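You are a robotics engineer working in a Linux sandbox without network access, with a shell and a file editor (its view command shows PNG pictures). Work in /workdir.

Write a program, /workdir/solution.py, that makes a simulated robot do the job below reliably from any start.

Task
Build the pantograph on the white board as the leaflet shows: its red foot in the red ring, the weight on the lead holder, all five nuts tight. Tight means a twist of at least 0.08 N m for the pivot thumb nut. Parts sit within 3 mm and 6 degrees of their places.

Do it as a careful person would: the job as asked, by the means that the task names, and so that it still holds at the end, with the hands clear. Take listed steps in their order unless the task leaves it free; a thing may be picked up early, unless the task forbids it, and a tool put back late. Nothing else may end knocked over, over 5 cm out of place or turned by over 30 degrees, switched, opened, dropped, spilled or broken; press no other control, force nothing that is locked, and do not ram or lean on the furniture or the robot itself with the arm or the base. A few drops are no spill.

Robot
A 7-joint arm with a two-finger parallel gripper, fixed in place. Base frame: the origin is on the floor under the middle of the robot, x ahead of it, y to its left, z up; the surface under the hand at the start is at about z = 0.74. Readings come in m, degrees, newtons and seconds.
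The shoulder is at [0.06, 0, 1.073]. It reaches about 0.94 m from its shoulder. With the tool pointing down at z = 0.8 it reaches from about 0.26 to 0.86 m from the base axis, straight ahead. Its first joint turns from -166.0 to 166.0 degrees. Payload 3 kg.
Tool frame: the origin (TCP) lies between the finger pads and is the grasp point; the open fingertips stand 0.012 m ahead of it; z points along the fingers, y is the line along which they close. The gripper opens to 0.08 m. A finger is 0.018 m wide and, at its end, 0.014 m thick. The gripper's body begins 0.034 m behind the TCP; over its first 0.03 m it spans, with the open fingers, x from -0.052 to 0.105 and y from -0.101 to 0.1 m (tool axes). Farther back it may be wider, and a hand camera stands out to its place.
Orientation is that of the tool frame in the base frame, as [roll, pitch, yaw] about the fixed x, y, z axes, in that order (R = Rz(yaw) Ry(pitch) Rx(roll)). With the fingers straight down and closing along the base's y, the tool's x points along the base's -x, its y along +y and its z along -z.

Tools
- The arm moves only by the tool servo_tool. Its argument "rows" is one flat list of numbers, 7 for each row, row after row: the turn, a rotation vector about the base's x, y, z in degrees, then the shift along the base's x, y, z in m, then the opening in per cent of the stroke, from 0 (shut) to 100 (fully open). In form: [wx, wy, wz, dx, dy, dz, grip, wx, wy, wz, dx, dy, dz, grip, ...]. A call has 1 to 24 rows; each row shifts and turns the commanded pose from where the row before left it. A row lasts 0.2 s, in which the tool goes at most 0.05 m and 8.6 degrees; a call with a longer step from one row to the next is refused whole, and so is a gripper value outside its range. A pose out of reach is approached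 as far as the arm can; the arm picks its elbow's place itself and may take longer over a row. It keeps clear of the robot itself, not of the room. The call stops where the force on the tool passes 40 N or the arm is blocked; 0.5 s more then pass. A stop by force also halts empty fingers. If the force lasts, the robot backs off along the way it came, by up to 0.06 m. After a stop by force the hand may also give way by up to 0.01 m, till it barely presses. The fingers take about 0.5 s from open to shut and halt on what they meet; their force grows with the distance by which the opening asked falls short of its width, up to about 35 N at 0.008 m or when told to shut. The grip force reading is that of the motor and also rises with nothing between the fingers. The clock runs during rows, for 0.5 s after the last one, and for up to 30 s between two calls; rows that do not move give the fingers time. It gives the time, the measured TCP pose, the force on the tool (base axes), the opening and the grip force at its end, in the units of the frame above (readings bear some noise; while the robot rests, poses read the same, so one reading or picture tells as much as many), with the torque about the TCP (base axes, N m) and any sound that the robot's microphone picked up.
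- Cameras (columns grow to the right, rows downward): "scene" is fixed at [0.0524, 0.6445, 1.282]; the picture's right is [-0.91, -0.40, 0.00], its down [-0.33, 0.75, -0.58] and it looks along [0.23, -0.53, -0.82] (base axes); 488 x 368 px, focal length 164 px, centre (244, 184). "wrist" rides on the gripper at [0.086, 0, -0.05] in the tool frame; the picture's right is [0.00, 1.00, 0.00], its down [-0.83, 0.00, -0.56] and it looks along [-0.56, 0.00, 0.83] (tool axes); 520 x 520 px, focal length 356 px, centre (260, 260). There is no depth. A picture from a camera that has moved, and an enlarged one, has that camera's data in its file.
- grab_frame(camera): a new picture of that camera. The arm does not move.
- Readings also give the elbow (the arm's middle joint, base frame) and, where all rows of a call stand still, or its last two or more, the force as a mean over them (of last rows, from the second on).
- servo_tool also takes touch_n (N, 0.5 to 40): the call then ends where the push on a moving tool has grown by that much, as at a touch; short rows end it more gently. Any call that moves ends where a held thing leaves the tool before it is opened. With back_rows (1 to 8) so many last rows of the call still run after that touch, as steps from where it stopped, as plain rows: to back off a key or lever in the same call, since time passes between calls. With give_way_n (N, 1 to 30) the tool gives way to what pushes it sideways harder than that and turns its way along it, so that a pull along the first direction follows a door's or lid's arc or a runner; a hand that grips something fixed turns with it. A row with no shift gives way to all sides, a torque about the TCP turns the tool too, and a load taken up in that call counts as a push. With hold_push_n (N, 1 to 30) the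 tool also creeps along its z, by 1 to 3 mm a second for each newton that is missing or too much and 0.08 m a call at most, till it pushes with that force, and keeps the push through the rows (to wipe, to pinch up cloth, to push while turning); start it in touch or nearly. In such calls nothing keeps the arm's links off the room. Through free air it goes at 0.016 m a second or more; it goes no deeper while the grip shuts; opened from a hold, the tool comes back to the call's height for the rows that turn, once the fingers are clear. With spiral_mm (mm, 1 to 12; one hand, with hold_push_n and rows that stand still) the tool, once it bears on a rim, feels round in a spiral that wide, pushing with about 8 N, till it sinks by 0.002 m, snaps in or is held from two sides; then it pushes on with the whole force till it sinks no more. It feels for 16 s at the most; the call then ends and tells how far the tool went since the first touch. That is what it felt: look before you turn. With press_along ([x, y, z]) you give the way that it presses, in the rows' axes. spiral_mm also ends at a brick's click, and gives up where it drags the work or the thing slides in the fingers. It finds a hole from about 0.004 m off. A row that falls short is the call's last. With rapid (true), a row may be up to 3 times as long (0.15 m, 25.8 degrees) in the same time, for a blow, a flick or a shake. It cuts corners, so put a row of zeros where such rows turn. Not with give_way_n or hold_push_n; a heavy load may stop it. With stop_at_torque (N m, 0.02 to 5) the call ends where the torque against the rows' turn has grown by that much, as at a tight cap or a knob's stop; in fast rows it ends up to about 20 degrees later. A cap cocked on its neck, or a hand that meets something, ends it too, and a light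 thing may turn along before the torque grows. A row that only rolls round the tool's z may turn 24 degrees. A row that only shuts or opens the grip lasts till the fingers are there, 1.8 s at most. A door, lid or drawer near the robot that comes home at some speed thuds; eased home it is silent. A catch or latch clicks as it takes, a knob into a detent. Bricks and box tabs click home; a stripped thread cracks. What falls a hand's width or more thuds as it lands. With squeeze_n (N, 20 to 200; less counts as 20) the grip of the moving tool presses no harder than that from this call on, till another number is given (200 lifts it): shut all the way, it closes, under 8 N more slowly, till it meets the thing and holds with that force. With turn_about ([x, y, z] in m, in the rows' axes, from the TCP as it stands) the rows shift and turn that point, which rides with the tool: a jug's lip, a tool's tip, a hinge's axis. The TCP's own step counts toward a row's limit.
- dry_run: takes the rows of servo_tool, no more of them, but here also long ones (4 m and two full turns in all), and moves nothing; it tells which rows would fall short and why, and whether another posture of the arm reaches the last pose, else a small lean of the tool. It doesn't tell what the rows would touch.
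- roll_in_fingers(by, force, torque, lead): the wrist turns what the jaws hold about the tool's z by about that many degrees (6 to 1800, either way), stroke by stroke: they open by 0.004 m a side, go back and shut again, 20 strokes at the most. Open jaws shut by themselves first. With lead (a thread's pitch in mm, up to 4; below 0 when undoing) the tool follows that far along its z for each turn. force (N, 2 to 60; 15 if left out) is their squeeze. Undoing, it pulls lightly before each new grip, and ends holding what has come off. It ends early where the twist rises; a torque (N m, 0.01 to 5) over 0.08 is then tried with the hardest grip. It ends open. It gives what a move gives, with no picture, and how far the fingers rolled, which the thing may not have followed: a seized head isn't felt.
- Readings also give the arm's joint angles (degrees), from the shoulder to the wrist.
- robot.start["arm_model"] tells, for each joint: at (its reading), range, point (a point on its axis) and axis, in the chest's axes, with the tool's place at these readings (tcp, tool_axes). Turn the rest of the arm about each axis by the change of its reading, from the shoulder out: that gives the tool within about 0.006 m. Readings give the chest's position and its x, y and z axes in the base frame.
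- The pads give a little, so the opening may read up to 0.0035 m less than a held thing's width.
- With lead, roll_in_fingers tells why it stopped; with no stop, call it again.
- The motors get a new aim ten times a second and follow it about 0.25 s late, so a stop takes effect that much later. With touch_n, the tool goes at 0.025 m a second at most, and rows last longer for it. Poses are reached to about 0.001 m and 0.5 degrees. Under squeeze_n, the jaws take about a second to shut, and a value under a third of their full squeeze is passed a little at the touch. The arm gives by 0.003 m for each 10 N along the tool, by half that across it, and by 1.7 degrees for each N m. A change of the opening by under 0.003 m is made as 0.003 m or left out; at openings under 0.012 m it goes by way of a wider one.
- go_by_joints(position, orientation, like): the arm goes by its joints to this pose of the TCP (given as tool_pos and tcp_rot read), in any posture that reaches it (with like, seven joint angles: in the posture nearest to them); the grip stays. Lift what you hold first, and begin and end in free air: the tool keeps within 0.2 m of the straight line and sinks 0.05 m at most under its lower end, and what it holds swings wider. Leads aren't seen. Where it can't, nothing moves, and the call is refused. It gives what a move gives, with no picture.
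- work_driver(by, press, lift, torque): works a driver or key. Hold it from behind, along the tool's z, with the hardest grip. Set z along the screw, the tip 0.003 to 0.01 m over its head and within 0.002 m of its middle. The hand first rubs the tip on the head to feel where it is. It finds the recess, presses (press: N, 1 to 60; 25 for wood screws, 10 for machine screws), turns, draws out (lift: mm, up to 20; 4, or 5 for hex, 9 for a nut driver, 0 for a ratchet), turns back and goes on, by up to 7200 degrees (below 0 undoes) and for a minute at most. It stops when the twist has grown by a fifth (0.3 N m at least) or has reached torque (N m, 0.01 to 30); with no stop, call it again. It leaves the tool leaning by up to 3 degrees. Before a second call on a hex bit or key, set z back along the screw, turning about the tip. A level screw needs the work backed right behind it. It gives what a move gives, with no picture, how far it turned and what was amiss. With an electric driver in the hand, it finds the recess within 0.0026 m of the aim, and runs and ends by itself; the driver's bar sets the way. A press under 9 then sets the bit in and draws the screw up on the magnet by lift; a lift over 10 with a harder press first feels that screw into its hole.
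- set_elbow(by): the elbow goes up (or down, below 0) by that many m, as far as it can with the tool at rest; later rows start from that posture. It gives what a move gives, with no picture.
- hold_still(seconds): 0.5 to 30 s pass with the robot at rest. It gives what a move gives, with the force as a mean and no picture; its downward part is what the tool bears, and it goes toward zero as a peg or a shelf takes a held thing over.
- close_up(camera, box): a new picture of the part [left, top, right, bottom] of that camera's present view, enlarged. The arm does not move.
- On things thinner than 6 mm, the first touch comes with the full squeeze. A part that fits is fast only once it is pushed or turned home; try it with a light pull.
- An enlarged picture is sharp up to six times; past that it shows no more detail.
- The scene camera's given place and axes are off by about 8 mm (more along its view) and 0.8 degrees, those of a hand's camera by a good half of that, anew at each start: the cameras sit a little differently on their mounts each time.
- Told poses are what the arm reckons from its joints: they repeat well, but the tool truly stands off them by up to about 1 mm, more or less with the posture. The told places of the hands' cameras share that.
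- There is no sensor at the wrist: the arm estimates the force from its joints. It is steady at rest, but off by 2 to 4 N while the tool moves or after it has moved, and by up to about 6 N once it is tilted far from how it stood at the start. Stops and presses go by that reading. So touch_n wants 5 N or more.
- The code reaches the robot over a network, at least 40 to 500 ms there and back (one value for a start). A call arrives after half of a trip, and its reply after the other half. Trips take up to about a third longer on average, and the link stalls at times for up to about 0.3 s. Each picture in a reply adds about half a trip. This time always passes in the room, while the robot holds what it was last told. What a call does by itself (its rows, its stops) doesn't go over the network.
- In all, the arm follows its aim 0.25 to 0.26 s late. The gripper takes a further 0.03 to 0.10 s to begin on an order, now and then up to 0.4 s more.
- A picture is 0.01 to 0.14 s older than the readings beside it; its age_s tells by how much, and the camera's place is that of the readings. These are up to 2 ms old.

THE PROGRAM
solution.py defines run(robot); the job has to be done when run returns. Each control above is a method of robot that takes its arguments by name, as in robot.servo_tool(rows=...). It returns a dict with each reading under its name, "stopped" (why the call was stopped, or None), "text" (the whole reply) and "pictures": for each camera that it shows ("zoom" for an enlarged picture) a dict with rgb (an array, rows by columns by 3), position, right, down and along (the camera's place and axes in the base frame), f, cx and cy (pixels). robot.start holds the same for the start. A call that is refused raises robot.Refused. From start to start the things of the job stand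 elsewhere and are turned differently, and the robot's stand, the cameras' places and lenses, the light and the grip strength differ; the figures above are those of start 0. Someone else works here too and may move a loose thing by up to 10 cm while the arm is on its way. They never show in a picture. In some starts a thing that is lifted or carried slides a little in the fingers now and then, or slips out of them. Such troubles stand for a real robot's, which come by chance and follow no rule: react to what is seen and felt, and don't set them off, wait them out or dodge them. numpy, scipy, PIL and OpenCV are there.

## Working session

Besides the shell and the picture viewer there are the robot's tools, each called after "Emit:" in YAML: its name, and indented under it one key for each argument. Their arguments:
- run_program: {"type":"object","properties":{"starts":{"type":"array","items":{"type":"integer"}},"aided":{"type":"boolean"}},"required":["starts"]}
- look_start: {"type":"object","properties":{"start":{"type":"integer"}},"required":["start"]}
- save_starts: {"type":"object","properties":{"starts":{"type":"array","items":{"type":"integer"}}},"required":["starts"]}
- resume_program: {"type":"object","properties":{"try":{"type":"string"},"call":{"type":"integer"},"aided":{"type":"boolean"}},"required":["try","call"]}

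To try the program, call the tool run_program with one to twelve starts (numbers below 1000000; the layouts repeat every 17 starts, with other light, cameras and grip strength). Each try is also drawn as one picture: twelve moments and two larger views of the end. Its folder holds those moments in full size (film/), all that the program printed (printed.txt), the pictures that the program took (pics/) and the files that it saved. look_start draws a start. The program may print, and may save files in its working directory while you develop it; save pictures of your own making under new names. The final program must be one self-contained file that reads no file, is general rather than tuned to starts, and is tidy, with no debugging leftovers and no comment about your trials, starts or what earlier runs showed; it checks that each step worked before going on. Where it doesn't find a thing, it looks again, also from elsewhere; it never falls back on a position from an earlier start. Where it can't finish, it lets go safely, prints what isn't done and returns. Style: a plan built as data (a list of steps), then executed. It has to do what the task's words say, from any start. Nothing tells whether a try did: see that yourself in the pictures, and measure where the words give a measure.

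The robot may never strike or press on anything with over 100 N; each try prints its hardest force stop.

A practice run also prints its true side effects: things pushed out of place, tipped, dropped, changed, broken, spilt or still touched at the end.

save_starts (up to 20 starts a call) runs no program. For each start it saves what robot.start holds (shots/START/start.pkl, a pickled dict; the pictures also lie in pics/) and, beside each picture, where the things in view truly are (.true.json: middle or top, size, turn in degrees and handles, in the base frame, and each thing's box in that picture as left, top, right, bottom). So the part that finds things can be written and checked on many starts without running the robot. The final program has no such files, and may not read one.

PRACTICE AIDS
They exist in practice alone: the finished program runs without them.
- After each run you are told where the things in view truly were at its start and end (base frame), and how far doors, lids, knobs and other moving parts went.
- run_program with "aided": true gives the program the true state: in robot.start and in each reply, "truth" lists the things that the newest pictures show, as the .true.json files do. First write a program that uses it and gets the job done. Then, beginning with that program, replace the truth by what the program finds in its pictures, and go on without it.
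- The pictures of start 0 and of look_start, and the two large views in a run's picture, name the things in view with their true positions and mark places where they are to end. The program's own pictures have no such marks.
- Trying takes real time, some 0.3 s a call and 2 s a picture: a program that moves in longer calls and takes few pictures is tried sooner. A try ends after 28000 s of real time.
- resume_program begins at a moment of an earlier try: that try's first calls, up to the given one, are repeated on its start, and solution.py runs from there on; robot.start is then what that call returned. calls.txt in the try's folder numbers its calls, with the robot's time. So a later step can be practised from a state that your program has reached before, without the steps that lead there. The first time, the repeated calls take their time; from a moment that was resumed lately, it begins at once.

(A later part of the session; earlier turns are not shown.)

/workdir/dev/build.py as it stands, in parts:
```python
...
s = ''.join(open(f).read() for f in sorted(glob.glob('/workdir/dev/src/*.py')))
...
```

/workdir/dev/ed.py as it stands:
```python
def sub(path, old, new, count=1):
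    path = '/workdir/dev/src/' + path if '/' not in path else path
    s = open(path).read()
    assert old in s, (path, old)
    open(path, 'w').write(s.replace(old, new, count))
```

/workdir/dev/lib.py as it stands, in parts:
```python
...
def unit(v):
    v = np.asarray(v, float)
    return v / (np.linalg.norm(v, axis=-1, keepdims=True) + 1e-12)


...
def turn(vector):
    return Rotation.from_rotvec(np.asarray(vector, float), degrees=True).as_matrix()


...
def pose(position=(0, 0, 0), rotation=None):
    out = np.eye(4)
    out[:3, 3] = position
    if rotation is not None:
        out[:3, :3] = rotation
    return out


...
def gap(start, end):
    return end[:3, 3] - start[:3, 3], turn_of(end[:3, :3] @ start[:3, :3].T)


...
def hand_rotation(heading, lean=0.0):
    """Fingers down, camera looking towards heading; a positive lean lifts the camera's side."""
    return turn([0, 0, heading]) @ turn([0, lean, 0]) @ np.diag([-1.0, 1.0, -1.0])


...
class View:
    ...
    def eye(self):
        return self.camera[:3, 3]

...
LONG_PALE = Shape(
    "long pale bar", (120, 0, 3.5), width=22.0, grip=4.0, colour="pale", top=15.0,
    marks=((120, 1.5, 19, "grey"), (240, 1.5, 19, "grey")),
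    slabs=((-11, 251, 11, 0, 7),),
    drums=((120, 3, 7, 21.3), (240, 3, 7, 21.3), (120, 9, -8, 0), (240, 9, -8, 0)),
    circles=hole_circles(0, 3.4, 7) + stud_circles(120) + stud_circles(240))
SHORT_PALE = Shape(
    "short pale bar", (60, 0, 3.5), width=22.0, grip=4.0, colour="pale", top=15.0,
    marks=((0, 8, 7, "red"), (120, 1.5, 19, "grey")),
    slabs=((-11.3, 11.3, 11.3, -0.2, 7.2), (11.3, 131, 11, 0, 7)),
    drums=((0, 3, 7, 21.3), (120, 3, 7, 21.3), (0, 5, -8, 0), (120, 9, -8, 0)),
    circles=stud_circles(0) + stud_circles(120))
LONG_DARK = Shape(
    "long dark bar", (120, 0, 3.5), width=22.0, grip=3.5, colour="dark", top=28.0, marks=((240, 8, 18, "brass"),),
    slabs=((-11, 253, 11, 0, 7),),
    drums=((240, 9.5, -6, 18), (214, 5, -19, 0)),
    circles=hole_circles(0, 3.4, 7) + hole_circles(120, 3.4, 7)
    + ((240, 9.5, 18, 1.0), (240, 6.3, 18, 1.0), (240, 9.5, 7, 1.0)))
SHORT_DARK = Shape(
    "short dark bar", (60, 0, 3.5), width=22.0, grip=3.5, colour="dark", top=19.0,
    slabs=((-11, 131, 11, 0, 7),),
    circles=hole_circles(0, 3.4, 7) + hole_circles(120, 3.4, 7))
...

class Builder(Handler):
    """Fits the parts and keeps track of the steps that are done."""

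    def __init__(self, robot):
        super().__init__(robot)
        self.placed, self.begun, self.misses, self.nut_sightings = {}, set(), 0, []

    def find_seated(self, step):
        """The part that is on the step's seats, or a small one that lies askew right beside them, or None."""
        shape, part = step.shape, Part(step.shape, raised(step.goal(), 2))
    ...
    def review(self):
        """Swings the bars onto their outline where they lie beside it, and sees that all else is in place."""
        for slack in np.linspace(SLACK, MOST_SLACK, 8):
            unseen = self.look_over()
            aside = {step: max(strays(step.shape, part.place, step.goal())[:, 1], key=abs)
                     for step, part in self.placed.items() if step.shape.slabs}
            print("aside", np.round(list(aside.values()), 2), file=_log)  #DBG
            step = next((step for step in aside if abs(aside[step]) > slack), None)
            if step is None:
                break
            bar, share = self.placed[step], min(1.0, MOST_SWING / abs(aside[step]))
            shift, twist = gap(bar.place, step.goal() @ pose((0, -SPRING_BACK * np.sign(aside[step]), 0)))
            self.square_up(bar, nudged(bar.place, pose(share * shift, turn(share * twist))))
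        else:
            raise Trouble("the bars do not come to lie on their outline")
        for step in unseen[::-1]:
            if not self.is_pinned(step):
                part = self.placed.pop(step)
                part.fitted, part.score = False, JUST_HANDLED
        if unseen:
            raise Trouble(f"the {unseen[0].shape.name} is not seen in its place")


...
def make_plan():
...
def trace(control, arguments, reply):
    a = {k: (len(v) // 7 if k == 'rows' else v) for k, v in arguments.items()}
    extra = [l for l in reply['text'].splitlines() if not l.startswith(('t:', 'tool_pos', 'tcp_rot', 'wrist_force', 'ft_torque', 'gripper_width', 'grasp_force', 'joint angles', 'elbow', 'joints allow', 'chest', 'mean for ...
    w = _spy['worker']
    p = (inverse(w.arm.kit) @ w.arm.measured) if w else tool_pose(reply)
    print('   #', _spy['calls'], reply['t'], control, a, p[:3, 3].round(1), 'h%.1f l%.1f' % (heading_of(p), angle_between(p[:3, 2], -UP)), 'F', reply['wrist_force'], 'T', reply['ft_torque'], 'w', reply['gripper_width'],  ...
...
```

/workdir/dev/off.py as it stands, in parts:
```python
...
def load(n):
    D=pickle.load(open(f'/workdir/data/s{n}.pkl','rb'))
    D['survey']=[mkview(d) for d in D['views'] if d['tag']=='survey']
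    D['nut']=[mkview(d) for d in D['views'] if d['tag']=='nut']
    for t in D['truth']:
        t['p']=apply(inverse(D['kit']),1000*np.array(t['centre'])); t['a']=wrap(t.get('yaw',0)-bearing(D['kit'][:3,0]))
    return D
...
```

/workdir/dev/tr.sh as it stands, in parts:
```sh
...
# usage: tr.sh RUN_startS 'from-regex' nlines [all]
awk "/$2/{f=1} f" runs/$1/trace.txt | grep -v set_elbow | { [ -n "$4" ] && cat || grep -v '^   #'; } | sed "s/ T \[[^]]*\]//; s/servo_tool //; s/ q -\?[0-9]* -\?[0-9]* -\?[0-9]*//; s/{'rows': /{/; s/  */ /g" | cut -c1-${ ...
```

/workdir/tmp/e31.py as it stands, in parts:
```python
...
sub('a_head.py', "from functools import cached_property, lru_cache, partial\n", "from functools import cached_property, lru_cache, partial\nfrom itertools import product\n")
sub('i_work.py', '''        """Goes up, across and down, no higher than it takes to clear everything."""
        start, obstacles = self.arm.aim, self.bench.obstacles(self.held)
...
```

```bash
cd /workdir; cat tmp/c1.py; ls runs/034_start99/pics | wc -l; ls runs/034_start99/pics | head -24 | tr '\n' ' '; echo; ls runs/034_start99/pics | tail -24 | tr '\n' ' '; echo; tail -45 runs/034_start99/calls.txt | awk '{printf "%s:%s ", $1,$4}'; cat runs/034_start99/pics/$(ls runs/034_start99/pics | grep json | tail -1)
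```

```text
import sys,re,glob,json,time; sys.path.insert(0,'dev')
import lib
from off import *
def pic(f):
    d=json.load(open(f.replace('.png','.json'))); d['rgb']=cv2.imread(f)[...,::-1].copy(); return d
def test(run,old=False):
    T=open(run+'/trace.txt').read(); k=len(re.findall('^outline',T,re.M))
    F=sorted(glob.glob(run+'/pics/*_wrist.png'))
    if len(F)<k+8: return
    p0=pic(F[0]); 
    class Rb: start=dict(tool_pos=[0,0,0],tcp_rot=[180,0,180],gripper_width=0.08,pictures=dict(wrist=p0))
    arm=Arm(Rb); arm.mount=pose([86,0,-50],Rotation.from_matrix(np.array([[0,1,0],[-.83,0,-.56],[-.56,0,.83]]).T).as_matrix())
    def view(f):
        p=pic(f); told=inverse(arm.kit)@camera_pose(p); return View(p,told@arm.correction,told@inverse(arm.mount))
    lib._log=open('/dev/null','w')
    v=view(F[k]); s,pl=match_outline(v); arm.kit=arm.kit@pl; calibrate(arm,[v],(8,5,3))
    V=[view(F[k+1])]; calibrate(arm,V,(10,5,3)); V+=[view(f) for f in F[k+2:k+8]]
    sc=[round(match_outline(v,range(-3,4))[0],2) for v in V]
    import io; lib._log=io.StringIO()
    t=time.time(); r=calibrate(arm,V,(16,8,4),3.0) if old else calibrate(arm,V,(8,8,4),3.0,seek=True)
    ref=np.array(re.findall(r'-?[\d.]+',re.search('^touched 0 (.*)',T,re.M)[1]),float)
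    print(run[5:],'first %.2f'%s,'min score',min(sc),'miss %.2f'%r,'dkit',(arm.kit[:3,3]-ref[:3]).round(1),'dcam',(arm.camera_in_tool[:3,3]-ref[4:7]).round(1),'t %.1f'%(time.time()-t),lib._log.getvalue().strip()[11:] if len(sys.argv)>2 else '',flush=True)
seen=set()
for run in sorted(glob.glob('runs/'+sys.argv[1]),reverse=True):
    s=run.split('_')[1]
    if s in seen or not os.path.exists(run+'/trace.txt'): continue
    seen.add(s); test(run)
    if len(sys.argv)>2: test(run,True)
520
000_scene.json 000_scene.png 000_wrist.json 000_wrist.png 002_wrist.json 002_wrist.png 004_wrist.json 004_wrist.png 007_wrist.json 007_wrist.png 009_wrist.json 009_wrist.png 012_wrist.json 012_wrist.png 014_wrist.json 014_wrist.png 017_wrist.json 017_wrist.png 019_wrist.json 019_wrist.png 022_wrist.json 022_wrist.png 024_wrist.json 024_wrist.png 
943_zoom.json 943_zoom.png 945_zoom.json 945_zoom.png 947_zoom.json 947_zoom.png 952_zoom.json 952_zoom.png 956_wrist.json 956_wrist.png 957_zoom.json 957_zoom.png 958_zoom.json 958_zoom.png 959_zoom.json 959_zoom.png 960_zoom.json 960_zoom.png 961_zoom.json 961_zoom.png 962_zoom.json 962_zoom.png 963_zoom.json 963_zoom.png 
860:servo_tool 861:servo_tool 862:servo_tool 863:close_up 864:servo_tool 865:servo_tool 866:close_up 867:servo_tool 868:servo_tool 869:servo_tool 870:servo_tool 871:grab_frame 872:servo_tool 873:close_up 874:servo_tool 875:servo_tool 876:close_up 877:servo_tool 878:servo_tool 879:servo_tool 880:servo_tool 881:servo_tool 882:close_up 883:servo_tool 884:servo_tool 885:close_up 886:servo_tool 887:close_up 888:servo_tool 889:close_up 890:servo_tool 891:servo_tool 892:servo_tool 893:servo_tool 894:close_up 895:servo_tool 896:servo_tool 897:grab_frame 898:close_up 899:close_up 900:close_up 901:close_up 902:close_up 903:close_up 904:close_up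 {"position": [0.5402, 0.2629, 1.0755], "right": [-0.9685, 0.249, -0.0018], "down": [0.2482, 0.9659, 0.0735], "along": [0.0201, 0.0708, -0.9973], "f": 2015.1, "cx": 1051.3, "cy": 1447.0, "age_s": 0.024}
```

```bash
cd /workdir; PYTHONPATH=dev python3 - <<'EOF'
from ed import sub
sub('i_work.py', '''            step = next((step for step in aside if abs(aside[step]) > slack), None)
            if step is None:
''', '''            step = crooked_bar(aside, slack)
            if step is None:
''')
sub('i_work.py', '''class Builder(Handler):
''', '''def crooked_bar(aside, slack):
    """The step whose bar is to be set straight next, or None. What the two long bars lie aside adds up at the lead."""
    long_bars = {step: abs(off) for step, off in aside.items() if step.shape in (LONG_PALE, LONG_DARK)}
    worse = max(long_bars, key=long_bars.get) if np.linalg.norm(list(long_bars.values())) > slack else None
    return next((step for step, off in aside.items() if abs(off) > slack), worse)


class Builder(Handler):
''')
EOF
python3 dev/build.py --lib; python3 - <<'EOF'
import sys; sys.path.insert(0,'/workdir/dev')
from lib import *
P={s.shape:s for s in make_plan() if isinstance(s,Fit)}
for a in ([], [-1.2], [-1.2,0.3,-1.0,0.2], [0.5,0.3,-0.6,0.2], [0.5,1.6,-0.6,0.2], [0.9,0.3,-1.1,0.2]):
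    r=crooked_bar(dict(zip([P[s] for s in (LONG_PALE,SHORT_PALE,LONG_DARK,SHORT_DARK)],a)),1.3); print(a, r and r.shape.name)
EOF
python3 dev/build.py; rm -f trace.txt
```

```text
[] None
[-1.2] None
[-1.2, 0.3, -1.0, 0.2] long pale bar
[0.5, 0.3, -0.6, 0.2] None
[0.5, 1.6, -0.6, 0.2] short pale bar
[0.9, 0.3, -1.1, 0.2] long dark bar
```

Emit:
run_program:
  starts: [99,100,107,108,109,110,111,112,113,114]
  aided: true

```text
start 99: the program ran to its end; ended at 1310 s after 886 calls; force stops 0; side effects: none; picture: runs/035_start99/film.png
truly, at the start (base frame, m): long pale bar middle [0.368, 0.467, 0.765], turned 45.0 degrees; short pale bar middle [0.325, 0.528, 0.765], turned 59.0 degrees; long dark bar middle [0.722, 0.114, 0.769], turned 45.0 degrees; short dark bar middle [0.725, 0.025, 0.764], turned 45.0 degrees; ring weight middle [0.868, 0.125, 0.755], turned 130.0 degrees; pivot thumb nut middle [0.699, -0.059, 0.755], turned 50.0 degrees; pivot thumb nut middle [0.849, 0.049, 0.755], turned 8.0 degrees; pivot thumb nut middle [0.788, 0.117, 0.755], turned -64.0 degrees; pivot thumb nut middle [0.795, 0.037, 0.755], turned 179.0 degrees; pivot thumb nut middle [0.757, -0.021, 0.755], turned 142.0 degrees; white drawing board middle [0.544, 0.29, 0.764], turned -45.0 degrees; pantograph kit board middle [0.544, 0.29, 0.76], turned -45.0 degrees
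truly, at the end (base frame, m): long pale bar middle [0.503, 0.356, 0.775], turned 4.0 degrees; short pale bar middle [0.552, 0.242, 0.775], turned 5.0 degrees; long dark bar middle [0.612, 0.245, 0.777], turned -95.0 degrees; short dark bar middle [0.498, 0.297, 0.781], turned 85.0 degrees; lead holder middle [0.602, 0.127, 0.799], turned -74.0 degrees; ring weight middle [0.603, 0.128, 0.823], turned 146.0 degrees; pivot thumb nut middle [0.492, 0.237, 0.791], turned -44.0 degrees; pivot thumb nut middle [0.503, 0.356, 0.791], turned -132.0 degrees; pivot thumb nut middle [0.623, 0.365, 0.791], turned 171.0 degrees; pivot thumb nut middle [0.383, 0.346, 0.78], turned 124.0 degrees; pivot thumb nut middle [0.612, 0.247, 0.791], turned 48.0 degrees; white drawing board middle [0.546, 0.29, 0.764], turned -45.0 degrees; pantograph kit board middle [0.545, 0.29, 0.76], turned -45.0 degrees; pantograph leaflet middle [0.725, 0.58, 0.873], turned -39.0 degrees
The pantograph is built.

start 100: the program ran to its end; ended at 1376 s after 923 calls; force stops 0; side effects: none; picture: runs/035_start100/film.png
truly, at the start (base frame, m): long pale bar middle [0.351, 0.519, 0.765], turned 46.0 degrees; short pale bar middle [0.084, 0.52, 0.756], turned 51.0 degrees; nylon washer middle [0.127, 0.488, 0.759], turned -45.0 degrees; nylon washer middle [0.17, 0.53, 0.759], turned -45.0 degrees; nylon washer middle [0.212, 0.573, 0.759], turned -45.0 degrees; nylon washer middle [0.254, 0.615, 0.759], turned -45.0 degrees; long dark bar middle [0.651, 0.114, 0.769], turned 45.0 degrees; short dark bar middle [0.654, 0.025, 0.764], turned 45.0 degrees; ring weight middle [0.728, 0.101, 0.755], turned -93.0 degrees; pivot thumb nut middle [0.583, -0.068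, 0.748], turned -49.0 degrees; pivot thumb nut middle [0.703, -0.014, 0.755], turned -83.0 degrees; pivot thumb nut middle [0.749, 0.05, 0.755], turned -150.0 degrees; pivot thumb nut middle [0.815, 0.164, 0.755], turned 147.0 degrees; pivot thumb nut middle [0.831, 0.103, 0.755], turned -45.0 degrees; white drawing board middle [0.474, 0.29, 0.764], turned -45.0 degrees; pantograph kit board middle [0.474, 0.29, 0.76], turned -45.0 degrees
truly, at the end (base frame, m): long pale bar middle [0.431, 0.356, 0.775], turned 5.0 degrees; short pale bar middle [0.48, 0.241, 0.775], turned 5.0 degrees; long dark bar middle [0.54, 0.246, 0.777], turned -95.0 degrees; short dark bar middle [0.425, 0.296, 0.781], turned 85.0 degrees; lead holder middle [0.53, 0.128, 0.799], turned -60.0 degrees; ring weight middle [0.53, 0.128, 0.823], turned -108.0 degrees; pivot thumb nut middle [0.42, 0.236, 0.791], turned 177.0 degrees; pivot thumb nut middle [0.311, 0.345, 0.78], turned 163.0 degrees; pivot thumb nut middle [0.55, 0.366, 0.791], turned 85.0 degrees; pivot thumb nut middle [0.54, 0.246, 0.791], turned 38.0 degrees; pivot thumb nut middle [0.431, 0.356, 0.791], turned -126.0 degrees; white drawing board middle [0.474, 0.289, 0.764], turned -45.0 degrees; pantograph kit board middle [0.474, 0.29, 0.76], turned -45.0 degrees; pantograph leaflet middle [0.707, 0.477, 0.873], turned -46.0 degrees
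The pantograph is built.

start 107: the program ran to its end; ended at 1639 s after 930 calls; force stops 0; side effects: none; picture: runs/035_start107/film.png
truly, at the start (base frame, m): long pale bar middle [0.226, 0.608, 0.765], turned 45.0 degrees; short pale bar middle [0.138, 0.612, 0.765], turned 45.0 degrees; nylon washer middle [0.057, 0.629, 0.759], turned -45.0 degrees; nylon washer middle [0.099, 0.672, 0.759], turned -45.0 degrees; nylon washer middle [0.141, 0.714, 0.759], turned -45.0 degrees; nylon washer middle [0.184, 0.757, 0.759], turned -45.0 degrees; long dark bar middle [0.581, 0.255, 0.769], turned 45.0 degrees; short dark bar middle [0.583, 0.166, 0.764], turned 45.0 degrees; lead holder middle [0.258, 0.732, 0.789], turned -45.0 degrees; ring weight middle [0.769, 0.255, 0.755], turned -159.0 degrees; pivot thumb nut middle [0.532, 0.05, 0.746], turned -136.0 degrees; pivot thumb nut middle [0.633, 0.139, 0.755], turned -178.0 degrees; pivot thumb nut middle [0.696, 0.171, 0.755], turned -71.0 degrees; pivot thumb nut middle [0.713, 0.218, 0.755], turned -128.0 degrees; pivot thumb nut middle [0.731, 0.321, 0.755], turned 95.0 degrees; white drawing board middle [0.403, 0.431, 0.764], turned -45.0 degrees
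truly, at the end (base frame, m): long pale bar middle [0.362, 0.498, 0.775], turned 5.0 degrees; short pale bar middle [0.411, 0.383, 0.775], turned 4.0 degrees; long dark bar middle [0.471, 0.387, 0.777], turned -95.0 degrees; short dark bar middle [0.357, 0.438, 0.781], turned 85.0 degrees; lead holder middle [0.461, 0.269, 0.799], turned -45.0 degrees; ring weight middle [0.461, 0.27, 0.823], turned -112.0 degrees; pivot thumb nut middle [0.481, 0.508, 0.791], turned 143.0 degrees; pivot thumb nut middle [0.471, 0.388, 0.791], turned 44.0 degrees; pivot thumb nut middle [0.352, 0.378, 0.791], turned -166.0 degrees; pivot thumb nut middle [0.242, 0.488, 0.78], turned 136.0 degrees; pivot thumb nut middle [0.362, 0.498, 0.791], turned -13.0 degrees; white drawing board middle [0.405, 0.432, 0.764], turned -45.0 degrees; pantograph kit board middle [0.404, 0.432, 0.76], turned -45.0 degrees; pantograph leaflet middle [0.552, 0.724, 0.873], turned -48.0 degrees
The pantograph is built.

start 108: the program ran to its end; ended at 999 s after 660 calls; force stops 0; side effects: none; picture: runs/035_start108/film.png
truly, at the start (base frame, m): long pale bar middle [0.332, 0.502, 0.765], turned 45.0 degrees; short pale bar middle [0.221, 0.666, 0.76], turned 67.0 degrees; long dark bar middle [0.704, 0.163, 0.769], turned -128.0 degrees; short dark bar middle [0.689, 0.06, 0.764], turned 45.0 degrees; ring weight middle [0.837, 0.208, 0.755], turned 80.0 degrees; pivot thumb nut middle [0.756, 0.064, 0.755], turned -33.0 degrees; pivot thumb nut middle [0.886, 0.168, 0.755], turned 59.0 degrees; white drawing board middle [0.509, 0.325, 0.764], turned -45.0 degrees; pantograph kit board middle [0.509, 0.325, 0.76], turned -45.0 degrees; pantograph leaflet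 middle [0.748, 0.529, 0.873], turned -43.0 degrees
truly, at the end (base frame, m): long pale bar middle [0.467, 0.39, 0.775], turned 3.0 degrees; short pale bar middle [0.517, 0.274, 0.775], turned 3.0 degrees; long dark bar middle [0.577, 0.276, 0.778], turned -95.0 degrees; short dark bar middle [0.463, 0.33, 0.782], turned 85.0 degrees; lead holder middle [0.365, 0.626, 0.789], turned -45.0 degrees; pivot thumb nut middle [0.317, 0.537, 0.755], turned 38.0 degrees; white drawing board middle [0.51, 0.325, 0.764], turned -45.0 degrees; pantograph kit board middle [0.51, 0.325, 0.76], turned -45.0 degrees; pantograph leaflet middle [0.748, 0.529, 0.873], turned -43.0 degrees
nut tight on the right stud: the hand did not get there: out of reach
nut tight on the right stud: the hand has no room to fit the nut
nut tight on the right stud: the hand did not get there: out of reach
nut tight on the right stud: the hand did not get there: out of reach
nut tight on the right stud: the hand did not get there: out of reach
nut tight on the right stud: the hand did not get there: out of reach
nut tight on the right stud: the hand did not get there: out of reach
nut tight on the right stud: the hand did not get there: out of reach
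nut tight on the right stud: the hand did not get there: out of reach
nut tight on the right stud: the hand did not get there: out of reach
Traceback (most recent call last):
  File "solution.py", line 2447, in run
    execute(builder, plan)
    ~~~~~~~^^^^^^^^^^^^^^^
  File "solution.py", line 2423, in execute
    raise Trouble(f"{ATTEMPTS} attempts failed")
<run_path>.Trouble: 10 attempts failed
Giving up: 10 attempts failed
Not done: nut tight on the right stud; nut tight on the red stud; bars straight on their outline; lead holder in the sleeve; weight on the lead holder; everything in its place

start 109: the program ran to its end; ended at 1609 s after 973 calls; force stops 0; side effects: none; picture: runs/035_start109/film.png
truly, at the start (base frame, m): long pale bar middle [0.33, 0.656, 0.765], turned 43.0 degrees; short pale bar middle [0.209, 0.612, 0.765], turned 45.0 degrees; long dark bar middle [0.651, 0.255, 0.769], turned 45.0 degrees; short dark bar middle [0.654, 0.166, 0.764], turned 45.0 degrees; pivot thumb nut middle [0.668, 0.121, 0.755], turned -137.0 degrees; pivot thumb nut middle [0.587, 0.075, 0.75], turned -167.0 degrees; pivot thumb nut middle [0.713, 0.261, 0.755], turned -61.0 degrees; pivot thumb nut middle [0.757, 0.209, 0.755], turned 79.0 degrees
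truly, at the end (base frame, m): long pale bar middle [0.432, 0.498, 0.775], turned 5.0 degrees; short pale bar middle [0.481, 0.384, 0.775], turned 5.0 degrees; long dark bar middle [0.541, 0.388, 0.777], turned -95.0 degrees; short dark bar middle [0.427, 0.438, 0.781], turned 85.0 degrees; lead holder middle [0.531, 0.269, 0.799], turned -45.0 degrees; ring weight middle [0.532, 0.27, 0.823], turned -98.0 degrees; pivot thumb nut middle [0.312, 0.488, 0.78], turned -177.0 degrees; pivot thumb nut middle [0.421, 0.378, 0.791], turned 109.0 degrees; pivot thumb nut middle [0.541, 0.389, 0.791], turned 175.0 degrees; pivot thumb nut middle [0.432, 0.498, 0.791], turned -32.0 degrees; pivot thumb nut middle [0.551, 0.508, 0.791], turned -13.0 degrees; white drawing board middle [0.474, 0.431, 0.764], turned -45.0 degrees; pantograph kit board middle [0.474, 0.431, 0.76], turned -45.0 degrees; pantograph leaflet middle [0.697, 0.693, 0.873], turned -51.0 degrees
The pantograph is built.

start 110: the program ran to its end; ended at 1786 s after 1188 calls; force stops 0; side effects: none; picture: runs/035_start110/film.png
truly, at the start (base frame, m): long pale bar middle [0.282, 0.52, 0.765], turned -130.0 degrees; short pale bar middle [0.244, 0.576, 0.765], turned 45.0 degrees; nylon washer middle [0.163, 0.594, 0.759], turned -45.0 degrees; nylon washer middle [0.205, 0.636, 0.759], turned -45.0 degrees; nylon washer middle [0.247, 0.679, 0.759], turned -45.0 degrees; nylon washer middle [0.29, 0.721, 0.759], turned -45.0 degrees; long dark bar middle [0.687, 0.22, 0.769], turned 45.0 degrees; short dark bar middle [0.689, 0.131, 0.764], turned 45.0 degrees; ring weight middle [0.774, 0.238, 0.755], turned -27.0 degrees; pivot thumb nut middle [0.678, 0.022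, 0.755], turned -41.0 degrees; pivot thumb nut middle [0.739, 0.081, 0.755], turned -45.0 degrees; pivot thumb nut middle [0.577, 0.085, 0.751], turned -42.0 degrees; pivot thumb nut middle [0.829, 0.214, 0.755], turned -133.0 degrees; pivot thumb nut middle [0.799, 0.127, 0.755], turned -174.0 degrees
truly, at the end (base frame, m): long pale bar middle [0.468, 0.462, 0.775], turned 4.0 degrees; short pale bar middle [0.517, 0.347, 0.775], turned 4.0 degrees; long dark bar middle [0.576, 0.35, 0.777], turned -95.0 degrees; short dark bar middle [0.463, 0.402, 0.781], turned 85.0 degrees; lead holder middle [0.566, 0.232, 0.799], turned -60.0 degrees; ring weight middle [0.567, 0.232, 0.823], turned -51.0 degrees; pivot thumb nut middle [0.468, 0.462, 0.791], turned -115.0 degrees; pivot thumb nut middle [0.587, 0.471, 0.791], turned -124.0 degrees; pivot thumb nut middle [0.457, 0.342, 0.791], turned 169.0 degrees; pivot thumb nut middle [0.577, 0.351, 0.791], turned -14.0 degrees; pivot thumb nut middle [0.348, 0.452, 0.78], turned 86.0 degrees; white drawing board middle [0.51, 0.396, 0.764], turned -45.0 degrees; pantograph kit board middle [0.51, 0.396, 0.76], turned -45.0 degrees; pantograph leaflet middle [0.679, 0.683, 0.873], turned -41.0 degrees
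nut tight on the right stud: the nut is not seen on its stud
nut tight on the red stud: the fingers met something beside the nut
The pantograph is built.

start 111: the program ran to its end; ended at 1348 s after 908 calls; force stops 0; side effects: none; picture: runs/035_start111/film.png
truly, at the start (base frame, m): long pale bar middle [0.227, 0.46, 0.765], turned -130.0 degrees; short pale bar middle [0.173, 0.506, 0.765], turned 45.0 degrees; long dark bar middle [0.616, 0.149, 0.769], turned 45.0 degrees; short dark bar middle [0.619, 0.06, 0.764], turned 45.0 degrees; ring weight middle [0.699, 0.129, 0.755], turned -174.0 degrees; pivot thumb nut middle [0.819, 0.151, 0.755], turned 78.0 degrees; pivot thumb nut middle [0.629, 0.006, 0.755], turned 23.0 degrees; pivot thumb nut middle [0.782, 0.206, 0.755], turned -33.0 degrees; white drawing board middle [0.438, 0.325, 0.764], turned -45.0 degrees; pantograph kit board middle [0.438, 0.325, 0.76], turned -45.0 degrees; pantograph leaflet middle [0.681, 0.57, 0.873], turned -37.0 degrees
truly, at the end (base frame, m): long pale bar middle [0.397, 0.391, 0.775], turned 5.0 degrees; short pale bar middle [0.447, 0.277, 0.775], turned 5.0 degrees; long dark bar middle [0.506, 0.281, 0.777], turned -95.0 degrees; short dark bar middle [0.392, 0.332, 0.781], turned 85.0 degrees; lead holder middle [0.496, 0.162, 0.799], turned -60.0 degrees; ring weight middle [0.496, 0.162, 0.823], turned 171.0 degrees; pivot thumb nut middle [0.397, 0.391, 0.791], turned -16.0 degrees; pivot thumb nut middle [0.387, 0.272, 0.791], turned -26.0 degrees; pivot thumb nut middle [0.277, 0.382, 0.78], turned -64.0 degrees; pivot thumb nut middle [0.507, 0.282, 0.791], turned -126.0 degrees; pivot thumb nut middle [0.517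, 0.401, 0.791], turned -149.0 degrees; white drawing board middle [0.44, 0.325, 0.764], turned -45.0 degrees; pantograph kit board middle [0.439, 0.325, 0.76], turned -45.0 degrees; pantograph leaflet middle [0.681, 0.57, 0.873], turned -37.0 degrees
The pantograph is built.

start 112: the program ran to its end; ended at 1726 s after 1035 calls; force stops 0; side effects: none; picture: runs/035_start112/film.png
truly, at the start (base frame, m): long pale bar middle [0.368, 0.467, 0.765], turned 45.0 degrees; short pale bar middle [0.248, 0.436, 0.765], turned -118.0 degrees; nylon washer middle [0.198, 0.488, 0.759], turned -45.0 degrees; nylon washer middle [0.24, 0.53, 0.759], turned -45.0 degrees; nylon washer middle [0.283, 0.573, 0.759], turned -45.0 degrees; nylon washer middle [0.325, 0.615, 0.759], turned -45.0 degrees; long dark bar middle [0.722, 0.114, 0.769], turned 45.0 degrees; short dark bar middle [0.725, 0.025, 0.764], turned 45.0 degrees; lead holder middle [0.399, 0.591, 0.789], turned -45.0 degrees; ring weight middle [0.836, 0.161, 0.755], turned 131.0 degrees; pivot thumb nut middle [0.731, -0.049, 0.755], turned -110.0 degrees; pivot thumb nut middle [0.685, -0.098, 0.751], turned -50.0 degrees; pivot thumb nut middle [0.768, -0.018, 0.755], turned 136.0 degrees; pivot thumb nut middle [0.844, 0.106, 0.755], turned 15.0 degrees; pivot thumb nut middle [0.915, 0.132, 0.755], turned 81.0 degrees; white drawing board middle [0.544, 0.29, 0.764], turned -45.0 degrees
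truly, at the end (base frame, m): long pale bar middle [0.503, 0.356, 0.775], turned 5.0 degrees; short pale bar middle [0.553, 0.242, 0.775], turned 5.0 degrees; long dark bar middle [0.612, 0.245, 0.777], turned -95.0 degrees; short dark bar middle [0.498, 0.296, 0.781], turned 85.0 degrees; lead holder middle [0.601, 0.127, 0.799], turned -61.0 degrees; ring weight middle [0.602, 0.128, 0.823], turned 146.0 degrees; pivot thumb nut middle [0.493, 0.237, 0.791], turned 129.0 degrees; pivot thumb nut middle [0.612, 0.246, 0.791], turned -85.0 degrees; pivot thumb nut middle [0.383, 0.346, 0.78], turned 55.0 degrees; pivot thumb nut middle [0.503, 0.356, 0.791], turned -119.0 degrees; pivot thumb nut middle [0.623, 0.366, 0.791], turned -73.0 degrees; white drawing board middle [0.546, 0.29, 0.764], turned -45.0 degrees; pantograph kit board middle [0.545, 0.29, 0.76], turned -45.0 degrees; pantograph leaflet middle [0.74, 0.553, 0.873], turned -51.0 degrees
long pale bar on the post: the long pale bar is not in the fingers
washer on the right stud: the washer is not in the fingers
The pantograph is built.

start 113: the program ran to its end; ended at 2004 s after 1087 calls; force stops 0; side effects: none; picture: runs/035_start113/film.png
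truly, at the start (base frame, m): long pale bar middle [0.302, 0.472, 0.765], turned 59.0 degrees; short pale bar middle [0.244, 0.506, 0.765], turned 45.0 degrees; long dark bar middle [0.687, 0.149, 0.769], turned 45.0 degrees; short dark bar middle [0.689, 0.06, 0.764], turned 45.0 degrees; ring weight middle [0.774, 0.139, 0.755], turned 43.0 degrees; pivot thumb nut middle [0.629, -0.025, 0.755], turned -126.0 degrees; pivot thumb nut middle [0.573, 0.031, 0.755], turned 170.0 degrees; pivot thumb nut middle [0.832, 0.086, 0.755], turned 138.0 degrees; pivot thumb nut middle [0.794, 0.19, 0.755], turned 97.0 degrees; pivot thumb nut middle [0.895, 0.151, 0.755], turned 123.0 degrees; white drawing board middle [0.509, 0.325, 0.764], turned -45.0 degrees; pantograph kit board middle [0.509, 0.325, 0.76], turned -45.0 degrees
truly, at the end (base frame, m): long pale bar middle [0.467, 0.392, 0.775], turned 5.0 degrees; short pale bar middle [0.516, 0.277, 0.775], turned 5.0 degrees; long dark bar middle [0.576, 0.281, 0.777], turned -95.0 degrees; short dark bar middle [0.462, 0.331, 0.781], turned 85.0 degrees; lead holder middle [0.567, 0.163, 0.799], turned -45.0 degrees; ring weight middle [0.567, 0.163, 0.823], turned 36.0 degrees; pivot thumb nut middle [0.457, 0.271, 0.791], turned -160.0 degrees; pivot thumb nut middle [0.576, 0.282, 0.791], turned 17.0 degrees; pivot thumb nut middle [0.586, 0.402, 0.791], turned 44.0 degrees; pivot thumb nut middle [0.347, 0.381, 0.78], turned 16.0 degrees; pivot thumb nut middle [0.467, 0.392, 0.791], turned -32.0 degrees; white drawing board middle [0.509, 0.325, 0.764], turned -45.0 degrees; pantograph kit board middle [0.509, 0.325, 0.76], turned -45.0 degrees; pantograph leaflet middle [0.766, 0.55, 0.873], turned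 -39.0 degrees
The pantograph is built.

start 114: the program ran to its end; ended at 1390 s after 960 calls; force stops 0; side effects: none; picture: runs/035_start114/film.png
truly, at the start (base frame, m): long pale bar middle [0.226, 0.608, 0.765], turned 45.0 degrees; short pale bar middle [0.094, 0.563, 0.76], turned 24.0 degrees; nylon washer middle [0.056, 0.629, 0.759], turned -45.0 degrees; long dark bar middle [0.58, 0.255, 0.769], turned 45.0 degrees; short dark bar middle [0.583, 0.166, 0.764], turned 45.0 degrees; ring weight middle [0.747, 0.316, 0.755], turned 126.0 degrees; pivot thumb nut middle [0.763, 0.231, 0.755], turned 59.0 degrees; pivot thumb nut middle [0.476, 0.11, 0.751], turned -46.0 degrees; pivot thumb nut middle [0.637, 0.257, 0.755], turned 146.0 degrees; pivot thumb nut middle [0.536, 0.048, 0.751], turned 141.0 degrees; pivot thumb nut middle [0.699, 0.219, 0.755], turned 125.0 degrees; white drawing board middle [0.403, 0.431, 0.764], turned -45.0 degrees; pantograph kit board middle [0.403, 0.431, 0.76], turned -45.0 degrees
truly, at the end (base frame, m): long pale bar middle [0.359, 0.498, 0.775], turned 5.0 degrees; short pale bar middle [0.409, 0.384, 0.775], turned 5.0 degrees; long dark bar middle [0.469, 0.387, 0.777], turned -95.0 degrees; short dark bar middle [0.354, 0.438, 0.781], turned 85.0 degrees; lead holder middle [0.459, 0.269, 0.799], turned -31.0 degrees; ring weight middle [0.459, 0.269, 0.823], turned 171.0 degrees; pivot thumb nut middle [0.359, 0.498, 0.791], turned -21.0 degrees; pivot thumb nut middle [0.479, 0.507, 0.791], turned 123.0 degrees; pivot thumb nut middle [0.468, 0.389, 0.791], turned 20.0 degrees; pivot thumb nut middle [0.349, 0.378, 0.791], turned -132.0 degrees; pivot thumb nut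 middle [0.24, 0.488, 0.78], turned 45.0 degrees; white drawing board middle [0.402, 0.431, 0.764], turned -45.0 degrees; pantograph kit board middle [0.403, 0.431, 0.76], turned -45.0 degrees; pantograph leaflet middle [0.591, 0.658, 0.873], turned -43.0 degrees
short dark bar on the left and red studs: the short dark bar did not go onto the stud with its washer
The pantograph is built.
```

```bash
cd /workdir; awk '/STEP nut tight on the right/{f=1} f' runs/035_start108/trace.txt | sed "s/ T \[[^]]*\]//; s/servo_tool //; s/{'rows': /{/; s/  */ /g" | cut -c1-230 | head -95
```

```text
STEP nut tight on the right stud
 # 618 935.8 {1} [ 4.5 106.1 87.8] h-114.3 l0.2 F [-1.2, 3.4, 0.3] w 0.0795 0.0 q 20 19 -154 
 # 619 938.9 {12} [353.9 121.8 81.6] h-123.5 l29.7 F [-2.2, 1.0, -2.2] w 0.0795 0.2 q 2 10 -166 
 # 621 944.8 {24} [384.8 140.5 60.8] h-258.7 l22.2 F [-0.2, 2.3, 2.4] w 0.0795 0.1 q 8 0 -62 
121 inspect nut fit 0.88 at [378.7 155.2 -10. ] yaw 0.00 tilt 0.0 ERR [ 0.7 -1.2 0.1] tilt 0 turn 59.0
RESTAGE nut 24.0 27 [0. 0. 0.]
 # 623 947.0 {1} [383.7 141.5 61.8] h-258.4 l22.2 F [0.2, 3.5, 1.2] w 0.0374 0.1 q 8 0 -62 
 # 624 948.3 {3} [378.6 167.8 90.6] h89.7 l27.1 F [-0.9, 0.2, -0.6] w 0.0374 0.0 q 11 -2 -51 
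122 before grasp nut fit 0.92 at [378.7 155.4 -10.3] yaw 0.00 tilt 0.2 d [-0. 0.25 -0.31] [-0.15 0.01 0. ] ERR [ 0.7 -0.9 -0.2] tilt 0 turn 59.0
 # 626 950.0 {3} [378.9 155.4 30.7] h89.9 l27.1 F [0.6, 2.2, -0.1] w 0.0374 0.1 q 10 0 -54 
 # 627 950.8 {1} [379.2 155.8 19.6] h90.0 l26.7 F [0.3, 1.2, -1.3] w 0.0374 0.1 q 10 0 -54 
 # 628 952.5 {5, 'touch_n': 8} [379.2 155.6 6.2] h89.9 l26.7 F [-0.7, 2.8, 0.6] w 0.0374 0.0 q 10 0 -54 
 # 629 953.8 {1, 'squeeze_n': 200} [379.1 155.8 5.6] h89.9 l26.7 F [0.1, 3.0, -0.3] w 0.0217 23.1 q 10 0 -54 
 # 630 955.1 {3} [379.1 155.4 23.8] h89.9 l26.7 F [-1.5, 1.5, 0.2] w 0.0217 23.0 q 10 0 -54 
123 in hand nut fit 0.85 at [378.3 156.1 8.3] yaw 89.88 tilt 1.2 d [ 1.6 -0.03 0.84] [ 1.1 -0.4 0.05] ERR [0.5 1.1 0.4] tilt 1 turn 69.0
 # 632 957.3 {3} [377.9 154.7 77.7] h89.8 l26.7 F [-1.3, 3.0, -0.1] w 0.0217 23.0 q 11 -2 -53 
 # 633 962.8 {24} [-189.6 -18.6 77.6] h64.1 l26.8 F [-0.5, -0.8, -2.2] w 0.0217 22.8 q 58 15 -70 
 # 634 965.0 {3} [-272.4 10. 77.8] h60.6 l26.7 F [-2.2, 3.2, -1.7] w 0.0217 23.2 q 88 -20 -106 out of reach, approached as far as the arm can: row 3 (row 3: joint 5, 6 at its end (1 is at the shoulder); short by 0.013 m and 1.0 de
TROUBLE the hand did not get there: out of reach
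STEP nut tight on the right stud
 # 635 967.0 {4} [-272.9 9.1 92.7] h60.6 l26.9 F [-1.1, 2.4, -1.4] w 0.0217 23.3 q 88 -19 -106 out of reach, approached as far as the arm can: row 3 (row 3: joint 5, 6 at its end (1 is at the shoulder); short by 0.009 m and 1.0 de
TROUBLE the hand has no room to fit the nut
STEP nut tight on the right stud
 # 636 968.0 {2} [-272.1 7.3 101.5] h61.2 l27.5 F [-1.3, 1.5, -1.1] w 0.0217 22.5 q 89 -20 -106 out of reach, approached as far as the arm can: row 2 (row 2: joint 5, 6 at its end (1 is at the shoulder); short by 0.008 m and 0.0 d
 # 637 969.5 {3} [-285.4 14.6 24.7] h60.1 l26.6 F [-1.0, 1.4, -3.3] w 0.0217 22.4 q 83 -10 -93 
 # 638 971.8 {7, 'touch_n': 6} [-285.2 14.6 8. ] h60.0 l26.5 F [0.1, 0.5, -0.6] w 0.0217 23.4 q 82 -7 -89 stopped in row 7: the force on the tool changed by as much as was asked; the commanded pose now lies on the row's line, as f
 # 639 972.8 {1} [-285.2 14.6 8. ] h60.0 l26.5 F [0.1, 0.2, -1.1] w 0.0316 0.0 q 82 -7 -89 
 # 640 975.2 {5} [-285.2 14.4 52.2] h60.1 l26.4 F [-1.5, 1.0, 0.4] w 0.0316 0.1 q 88 -19 -105 
 # 641 976.5 {1} [-285.3 14.3 53. ] h60.1 l26.4 F [-1.9, 1.6, 0.1] w 0.08 0.1 q 88 -19 -105 
 # 642 978.2 {2} [-283.7 12.3 60. ] h60.1 l26.3 F [0.8, 1.5, -0.5] w 0.08 0.0 q 88 -19 -105 out of reach, approached as far as the arm can: row 1 (row 1: joint 5, 6 at its end (1 is at the shoulder); short by 0.01 m and 1.0 degree
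TROUBLE the hand did not get there: out of reach
STEP nut tight on the right stud
 # 643 979.5 {5} [-282.7 12.4 80.1] h60.6 l27.0 F [-1.8, 2.7, -0.4] w 0.08 0.0 q 89 -19 -105 out of reach, approached as far as the arm can: row 3 (row 3: joint 5, 6 at its end (1 is at the shoulder); short by 0.011 m and 1.0 degr
 # 644 980.3 {1} [-282.7 12.3 80. ] h60.6 l27.0 F [-1.9, 2.7, -0.5] w 0.08 0.0 q 89 -19 -105 
 # 645 981.2 {11} [-264.4 10.8 87.6] h62.1 l23.9 F [-1.2, 1.8, -0.4] w 0.08 0.0 q 82 -14 -111 out of reach, approached as far as the arm can: row 1 (row 1: joint 5, 6 at its end (1 is at the shoulder); short by 0.01 m and 2.0 degr
TROUBLE the hand did not get there: out of reach
STEP nut tight on the right stud
 # 646 982.5 {3} [-263.4 10.3 101.6] h62.0 l24.5 F [-0.1, 2.7, -1.8] w 0.08 0.0 q 82 -14 -110 out of reach, approached as far as the arm can: row 3 (row 3: joint 5, 6 at its end (1 is at the shoulder); short by 0.009 m and 1.0 deg
 # 647 983.4 {1} [-263.4 10.3 101.6] h62.0 l24.5 F [-0.2, 3.0, -1.6] w 0.08 0.1 q 82 -14 -110 
 # 648 984.3 {8} [-262.4 10. 100.5] h62.3 l24.0 F [-0.6, 1.1, -0.6] w 0.08 0.0 q 81 -13 -111 out of reach, approached as far as the arm can: row 1 (row 1: joint 5, 6 at its end (1 is at the shoulder); short by 0.003 m and 3.0 degr
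TROUBLE the hand did not get there: out of reach
STEP nut tight on the right stud
 # 649 985.2 {1} [-262.8 10. 100.1] h62.3 l24.0 F [0.4, 1.1, -0.4] w 0.08 0.1 q 81 -13 -111 
 # 650 986.4 {19} [-264.1 9.6 98.9] h67.4 l21.5 F [0.6, 1.4, -0.7] w 0.08 0.0 q 75 -8 -119 out of reach, approached as far as the arm can: row 2 (row 2: joint 5, 6 at its end (1 is at the shoulder); short by 0.003 m and 3.0 degree
TROUBLE the hand did not get there: out of reach
STEP nut tight on the right stud
 # 651 987.6 {2} [-263.8 9.1 108.7] h67.3 l21.4 F [-1.2, 0.5, 0.3] w 0.08 0.0 q 75 -7 -119 
 # 652 988.6 {1} [-263.9 8.8 108.6] h67.3 l21.8 F [-2.2, 0.7, 0.3] w 0.08 0.0 q 75 -7 -119 
 # 653 989.6 {12} [-263.8 8.9 108.6] h67.3 l21.8 F [-1.9, 0.7, 0.2] w 0.08 0.0 q 75 -7 -119 out of reach, approached as far as the arm can: row 1 (row 1: joint 5, 6 at its end (1 is at the shoulder); short by 0.003 m and 6.0 degre
TROUBLE the hand did not get there: out of reach
STEP nut tight on the right stud
 # 654 990.5 {1} [-263.8 8.9 108.6] h67.3 l21.8 F [-2.0, 0.8, 0.2] w 0.08 0.0 q 75 -7 -119 
 # 655 991.8 {24} [-242.7 4.7 117.1] h83.3 l18.2 F [-0.2, 0.9, -1.1] w 0.08 0.0 q 59 7 -141 out of reach, approached as far as the arm can: row 3 (row 3: joint 5, 6 at its end (1 is at the shoulder); short by 0.005 m and 3.0 degre
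 # 656 994.0 {7} [-184.9 -3.7 142.9] h-233.0 l26.9 F [0.0, 2.6, 1.1] w 0.08 0.0 q 15 49 -177 
TROUBLE the hand did not get there: out of reach
STEP nut tight on the right stud
 # 657 994.9 {1} [-185. -3.8 142.6] h-233.0 l26.9 F [-0.1, 2.9, 1.0] w 0.08 0.1 q 15 49 -177 
 # 658 996.6 {12} [-202.4 3. 138. ] h-235.3 l18.5 F [0.9, 1.2, 0.3] w 0.08 0.0 q 39 23 -192 out of reach, approached as far as the arm can: row 3 (row 3: joint 5, 6 at its end (1 is at the shoulder); short by 0.014 m and 7.0 degre
TROUBLE the hand did not get there: out of reach
STEP nut tight on the right stud
 # 659 997.4 {1} [-202.4 2.9 137.9] h-235.3 l18.5 F [0.9, 1.5, 0.3] w 0.08 0.0 q 39 23 -192 
 # 660 999.4 {18} [-210.3 -2.2 132.1] h-230.6 l18.1 F [0.9, 2.7, -1.0] w 0.08 0.0 q 39 24 -194 out of reach, approached as far as the arm can: row 6 (row 6: joint 5, 6 at its end (1 is at the shoulder); short by 0.006 m and 5.0 de
TROUBLE the hand did not get there: out of reach
```

```bash
cd /workdir; cat > tmp/ik.py <<'EOF'
import sys, pickle, re, glob
sys.path.insert(0,'/workdir/dev')
from lib import *
S = pickle.load(open('/workdir/shots/6/start.pkl','rb')); M = S['arm_model']
def fk(q):
    T = np.eye(4)
    for j, a in zip(M['joints'], q):
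        p = 1000*np.array(j['point']); R = turn((a - j['at'])*np.array(j['axis']))
        T = T @ pose(p - R@p, R)
    return pose([0,0,1073]) @ T @ pose(1000*np.array(M['tcp']), np.array(M['tool_axes']).T)
if __name__ == '__main__':
    print([(j['at'], j['range']) for j in M['joints']]); print(fk(S['joint angles']).round(1), S['tool_pos'])
EOF
python3 -c "
import pickle
M=pickle.load(open('/workdir/shots/6/start.pkl','rb'))['arm_model']; print(M)"; python3 tmp/ik.py; grep -h -o 'joint [0-9, ]* at its end' runs/03[0-5]_start*/trace.txt | sort | uniq -c; grep -l 'at its end' runs/0[23]*_start*/trace.txt | tr '\n' ' '; grep -c go_by_joints runs/03[0-5]_start*/trace.txt | grep -v ':0'; sed -n '/STEP nut tight on the right/,$p' runs/035_start108/trace.txt | grep -m1 'at its end' | cut -c180-700
```

```text
{'at': [60.52, -27.44, 1.12, 151.63, 0.6, 55.79, 61.16], 'range': [[-164.0, 164.0], [-99.0, 99.0], [-164.0, 164.0], [6.0, 174.0], [-164.0, 164.0], [-33.0, 179.0], [-209.0, 119.0]], 'point': [[0.06, 0.0, 0.0], [0.06, 0.0, 0.0], [-0.0117, -0.1268, 0.2804], [0.023, -0.0622, 0.3185], [0.1977, 0.257, 0.1709], [0.1977, 0.257, 0.1709], [0.2402, 0.3342, 0.0639]], 'axis': [[0.0, 0.0, 1.0], [-0.8705, 0.4921, 0.0], [-0.2268, -0.4012, 0.8875], [-0.8789, 0.4769, -0.009], [0.399, 0.7246, -0.5619], [-0.8761, 0.4821, -0.0003], [0.0004, 0.0001, -1.0]], 'slides': [False, False, False, False, False, False, False], 'tcp': [0.2403, 0.3342, -0.0361], 'tool_axes': [[-1.0, -0.0003, -0.0004], [-0.0003, 1.0, 0.0001], [0.0004, 0.0001, -1.0]]}
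     13 joint 5, 6 at its end
runs/020_start38/trace.txt runs/035_start108/trace.txt runs/030_start55/trace.txt:1
runs/030_start66/trace.txt:1
runs/030_start80/trace.txt:1
runs/031_start60/trace.txt:1
runs/031_start63/trace.txt:1
runs/031_start66/trace.txt:1
runs/033_start83/trace.txt:1
runs/033_start84/trace.txt:1
runs/033_start88/trace.txt:1
runs/033_start91/trace.txt:1
runs/033_start94/trace.txt:1
runs/035_start100/trace.txt:1
runs/035_start111/trace.txt:1
runs/035_start113/trace.txt:1
 the arm can: row 3 (row 3: joint 5, 6 at its end (1 is at the shoulder); short by 0.013 m and 1.0 degrees)Traceback (most recent call last):
  File "/workdir/tmp/ik.py", line 12, in <module>
    print([(j['at'], j['range']) for j in M['joints']]); print(fk(S['joint angles']).round(1), S['tool_pos'])
                                          ~^^^^^^^^^^
KeyError: 'joints'
```

```bash
cd /workdir; cat > tmp/ik.py <<'EOF'
import sys, pickle, re, glob
sys.path.insert(0,'/workdir/dev')
from lib import *
S = pickle.load(open('/workdir/shots/6/start.pkl','rb')); M = S['arm_model']
def fk(q):
    T = np.eye(4)
    for p, ax, at, a in zip(M['point'], M['axis'], M['at'], q):
        p = 1000*np.array(p); R = turn((a - at)*unit(ax))
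        T = T @ pose(p - R@p, R)
    return pose([0,0,1073]) @ T @ pose(1000*np.array(M['tcp']), np.array(M['tool_axes']).T)
def rows(run):
    T = open(run+'/trace.txt').read()
    kit = pickle.load(open(run+'/r001.pkl','rb'))['kit']
    for m in re.finditer(r'# (\d+) [\d.]+ \w+ \{[^}]*\} \[([^\]]*)\] h(\S+) l(\S+) .* q (-?\d+) (-?\d+) (-?\d+)', T):
        yield int(m[1]), np.array(m[2].split(), float), float(m[3]), float(m[4]), [int(m[k]) for k in (5,6,7)], kit
def solve(p, h, l, q, kit):
    best = None
    for s in (1,-1):
      for g in ((20,110,0,60),(20,110,150,-20),(20,110,-150,-20),(40,60,90,20),(40,60,-90,20)):
        tgt = kit @ pose(p, hand_rotation(h, s*l))
        def f(x):
            sh, tw = gap(fk([q[0],x[0],q[1],x[1],x[2],x[3],q[2]]), tgt); return np.r_[sh/5, tw]
        r = least_squares(f, g, bounds=([-99,6,-165,-34],[99,174,165,179]))
        if best is None or r.cost < best[0]: best = (r.cost, s*l, r.x)
    return best
if __name__ == '__main__':
    for n,p,h,l,q,kit in rows('/workdir/runs/035_start108'):
        if n in (618,619,621,624,628,632,633,634,638,645,650,655,656,658,660):
            c,l,x = solve(p,h,l,q,kit); print(n,p,h,l,'q',q[0],round(x[0]),q[1],*x[1:].round(),q[2],'cost %.1f'%c)
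EOF
python3 tmp/ik.py
```

```text
618 [  4.5 106.1  87.8] -114.3 -0.2 q 20 38 19 101.0 -16.0 45.0 -154 cost 0.2
619 [353.9 121.8  81.6] -123.5 29.7 q 2 53 10 84.0 -22.0 14.0 -166 cost 0.2
621 [384.8 140.5  60.8] -258.7 -22.2 q 8 68 0 52.0 23.0 47.0 -62 cost 0.0
624 [378.6 167.8  90.6] 89.7 -27.1 q 11 66 -2 53.0 26.0 41.0 -51 cost 0.1
628 [379.2 155.6   6.2] 89.9 -26.7 q 10 74 0 51.0 26.0 35.0 -54 cost 0.0
632 [377.9 154.7  77.7] 89.8 -26.7 q 11 64 -2 59.0 27.0 38.0 -53 cost 0.0
633 [-189.6  -18.6   77.6] 64.1 -26.8 q 58 34 15 116.0 112.0 -31.0 -70 cost 0.0
634 [-272.4   10.    77.8] 60.6 -26.7 q 88 46 -20 90.0 164.0 -33.0 -106 cost 1.7
638 [-285.2   14.6    8. ] 60.0 -26.5 q 82 54 -7 86.0 146.0 -33.0 -89 cost 0.4
645 [-264.4   10.8   87.6] 62.1 -23.9 q 82 43 -14 91.0 163.0 -34.0 -111 cost 0.3
650 [-264.1    9.6   98.9] 67.4 -21.5 q 75 41 -8 92.0 163.0 -34.0 -119 cost 3.5
655 [-242.7    4.7  117.1] 83.3 -18.2 q 59 35 7 95.0 162.0 -34.0 -141 cost 2.1
656 [-184.9   -3.7  142.9] -233.0 -26.9 q 15 33 49 110.0 143.0 -25.0 -177 cost 5.3
658 [-202.4    3.   138. ] -235.3 -18.5 q 39 34 23 98.0 165.0 -34.0 -192 cost 5.7
660 [-210.3   -2.2  132.1] -230.6 -18.1 q 39 34 24 98.0 165.0 -34.0 -194 cost 7.8
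```

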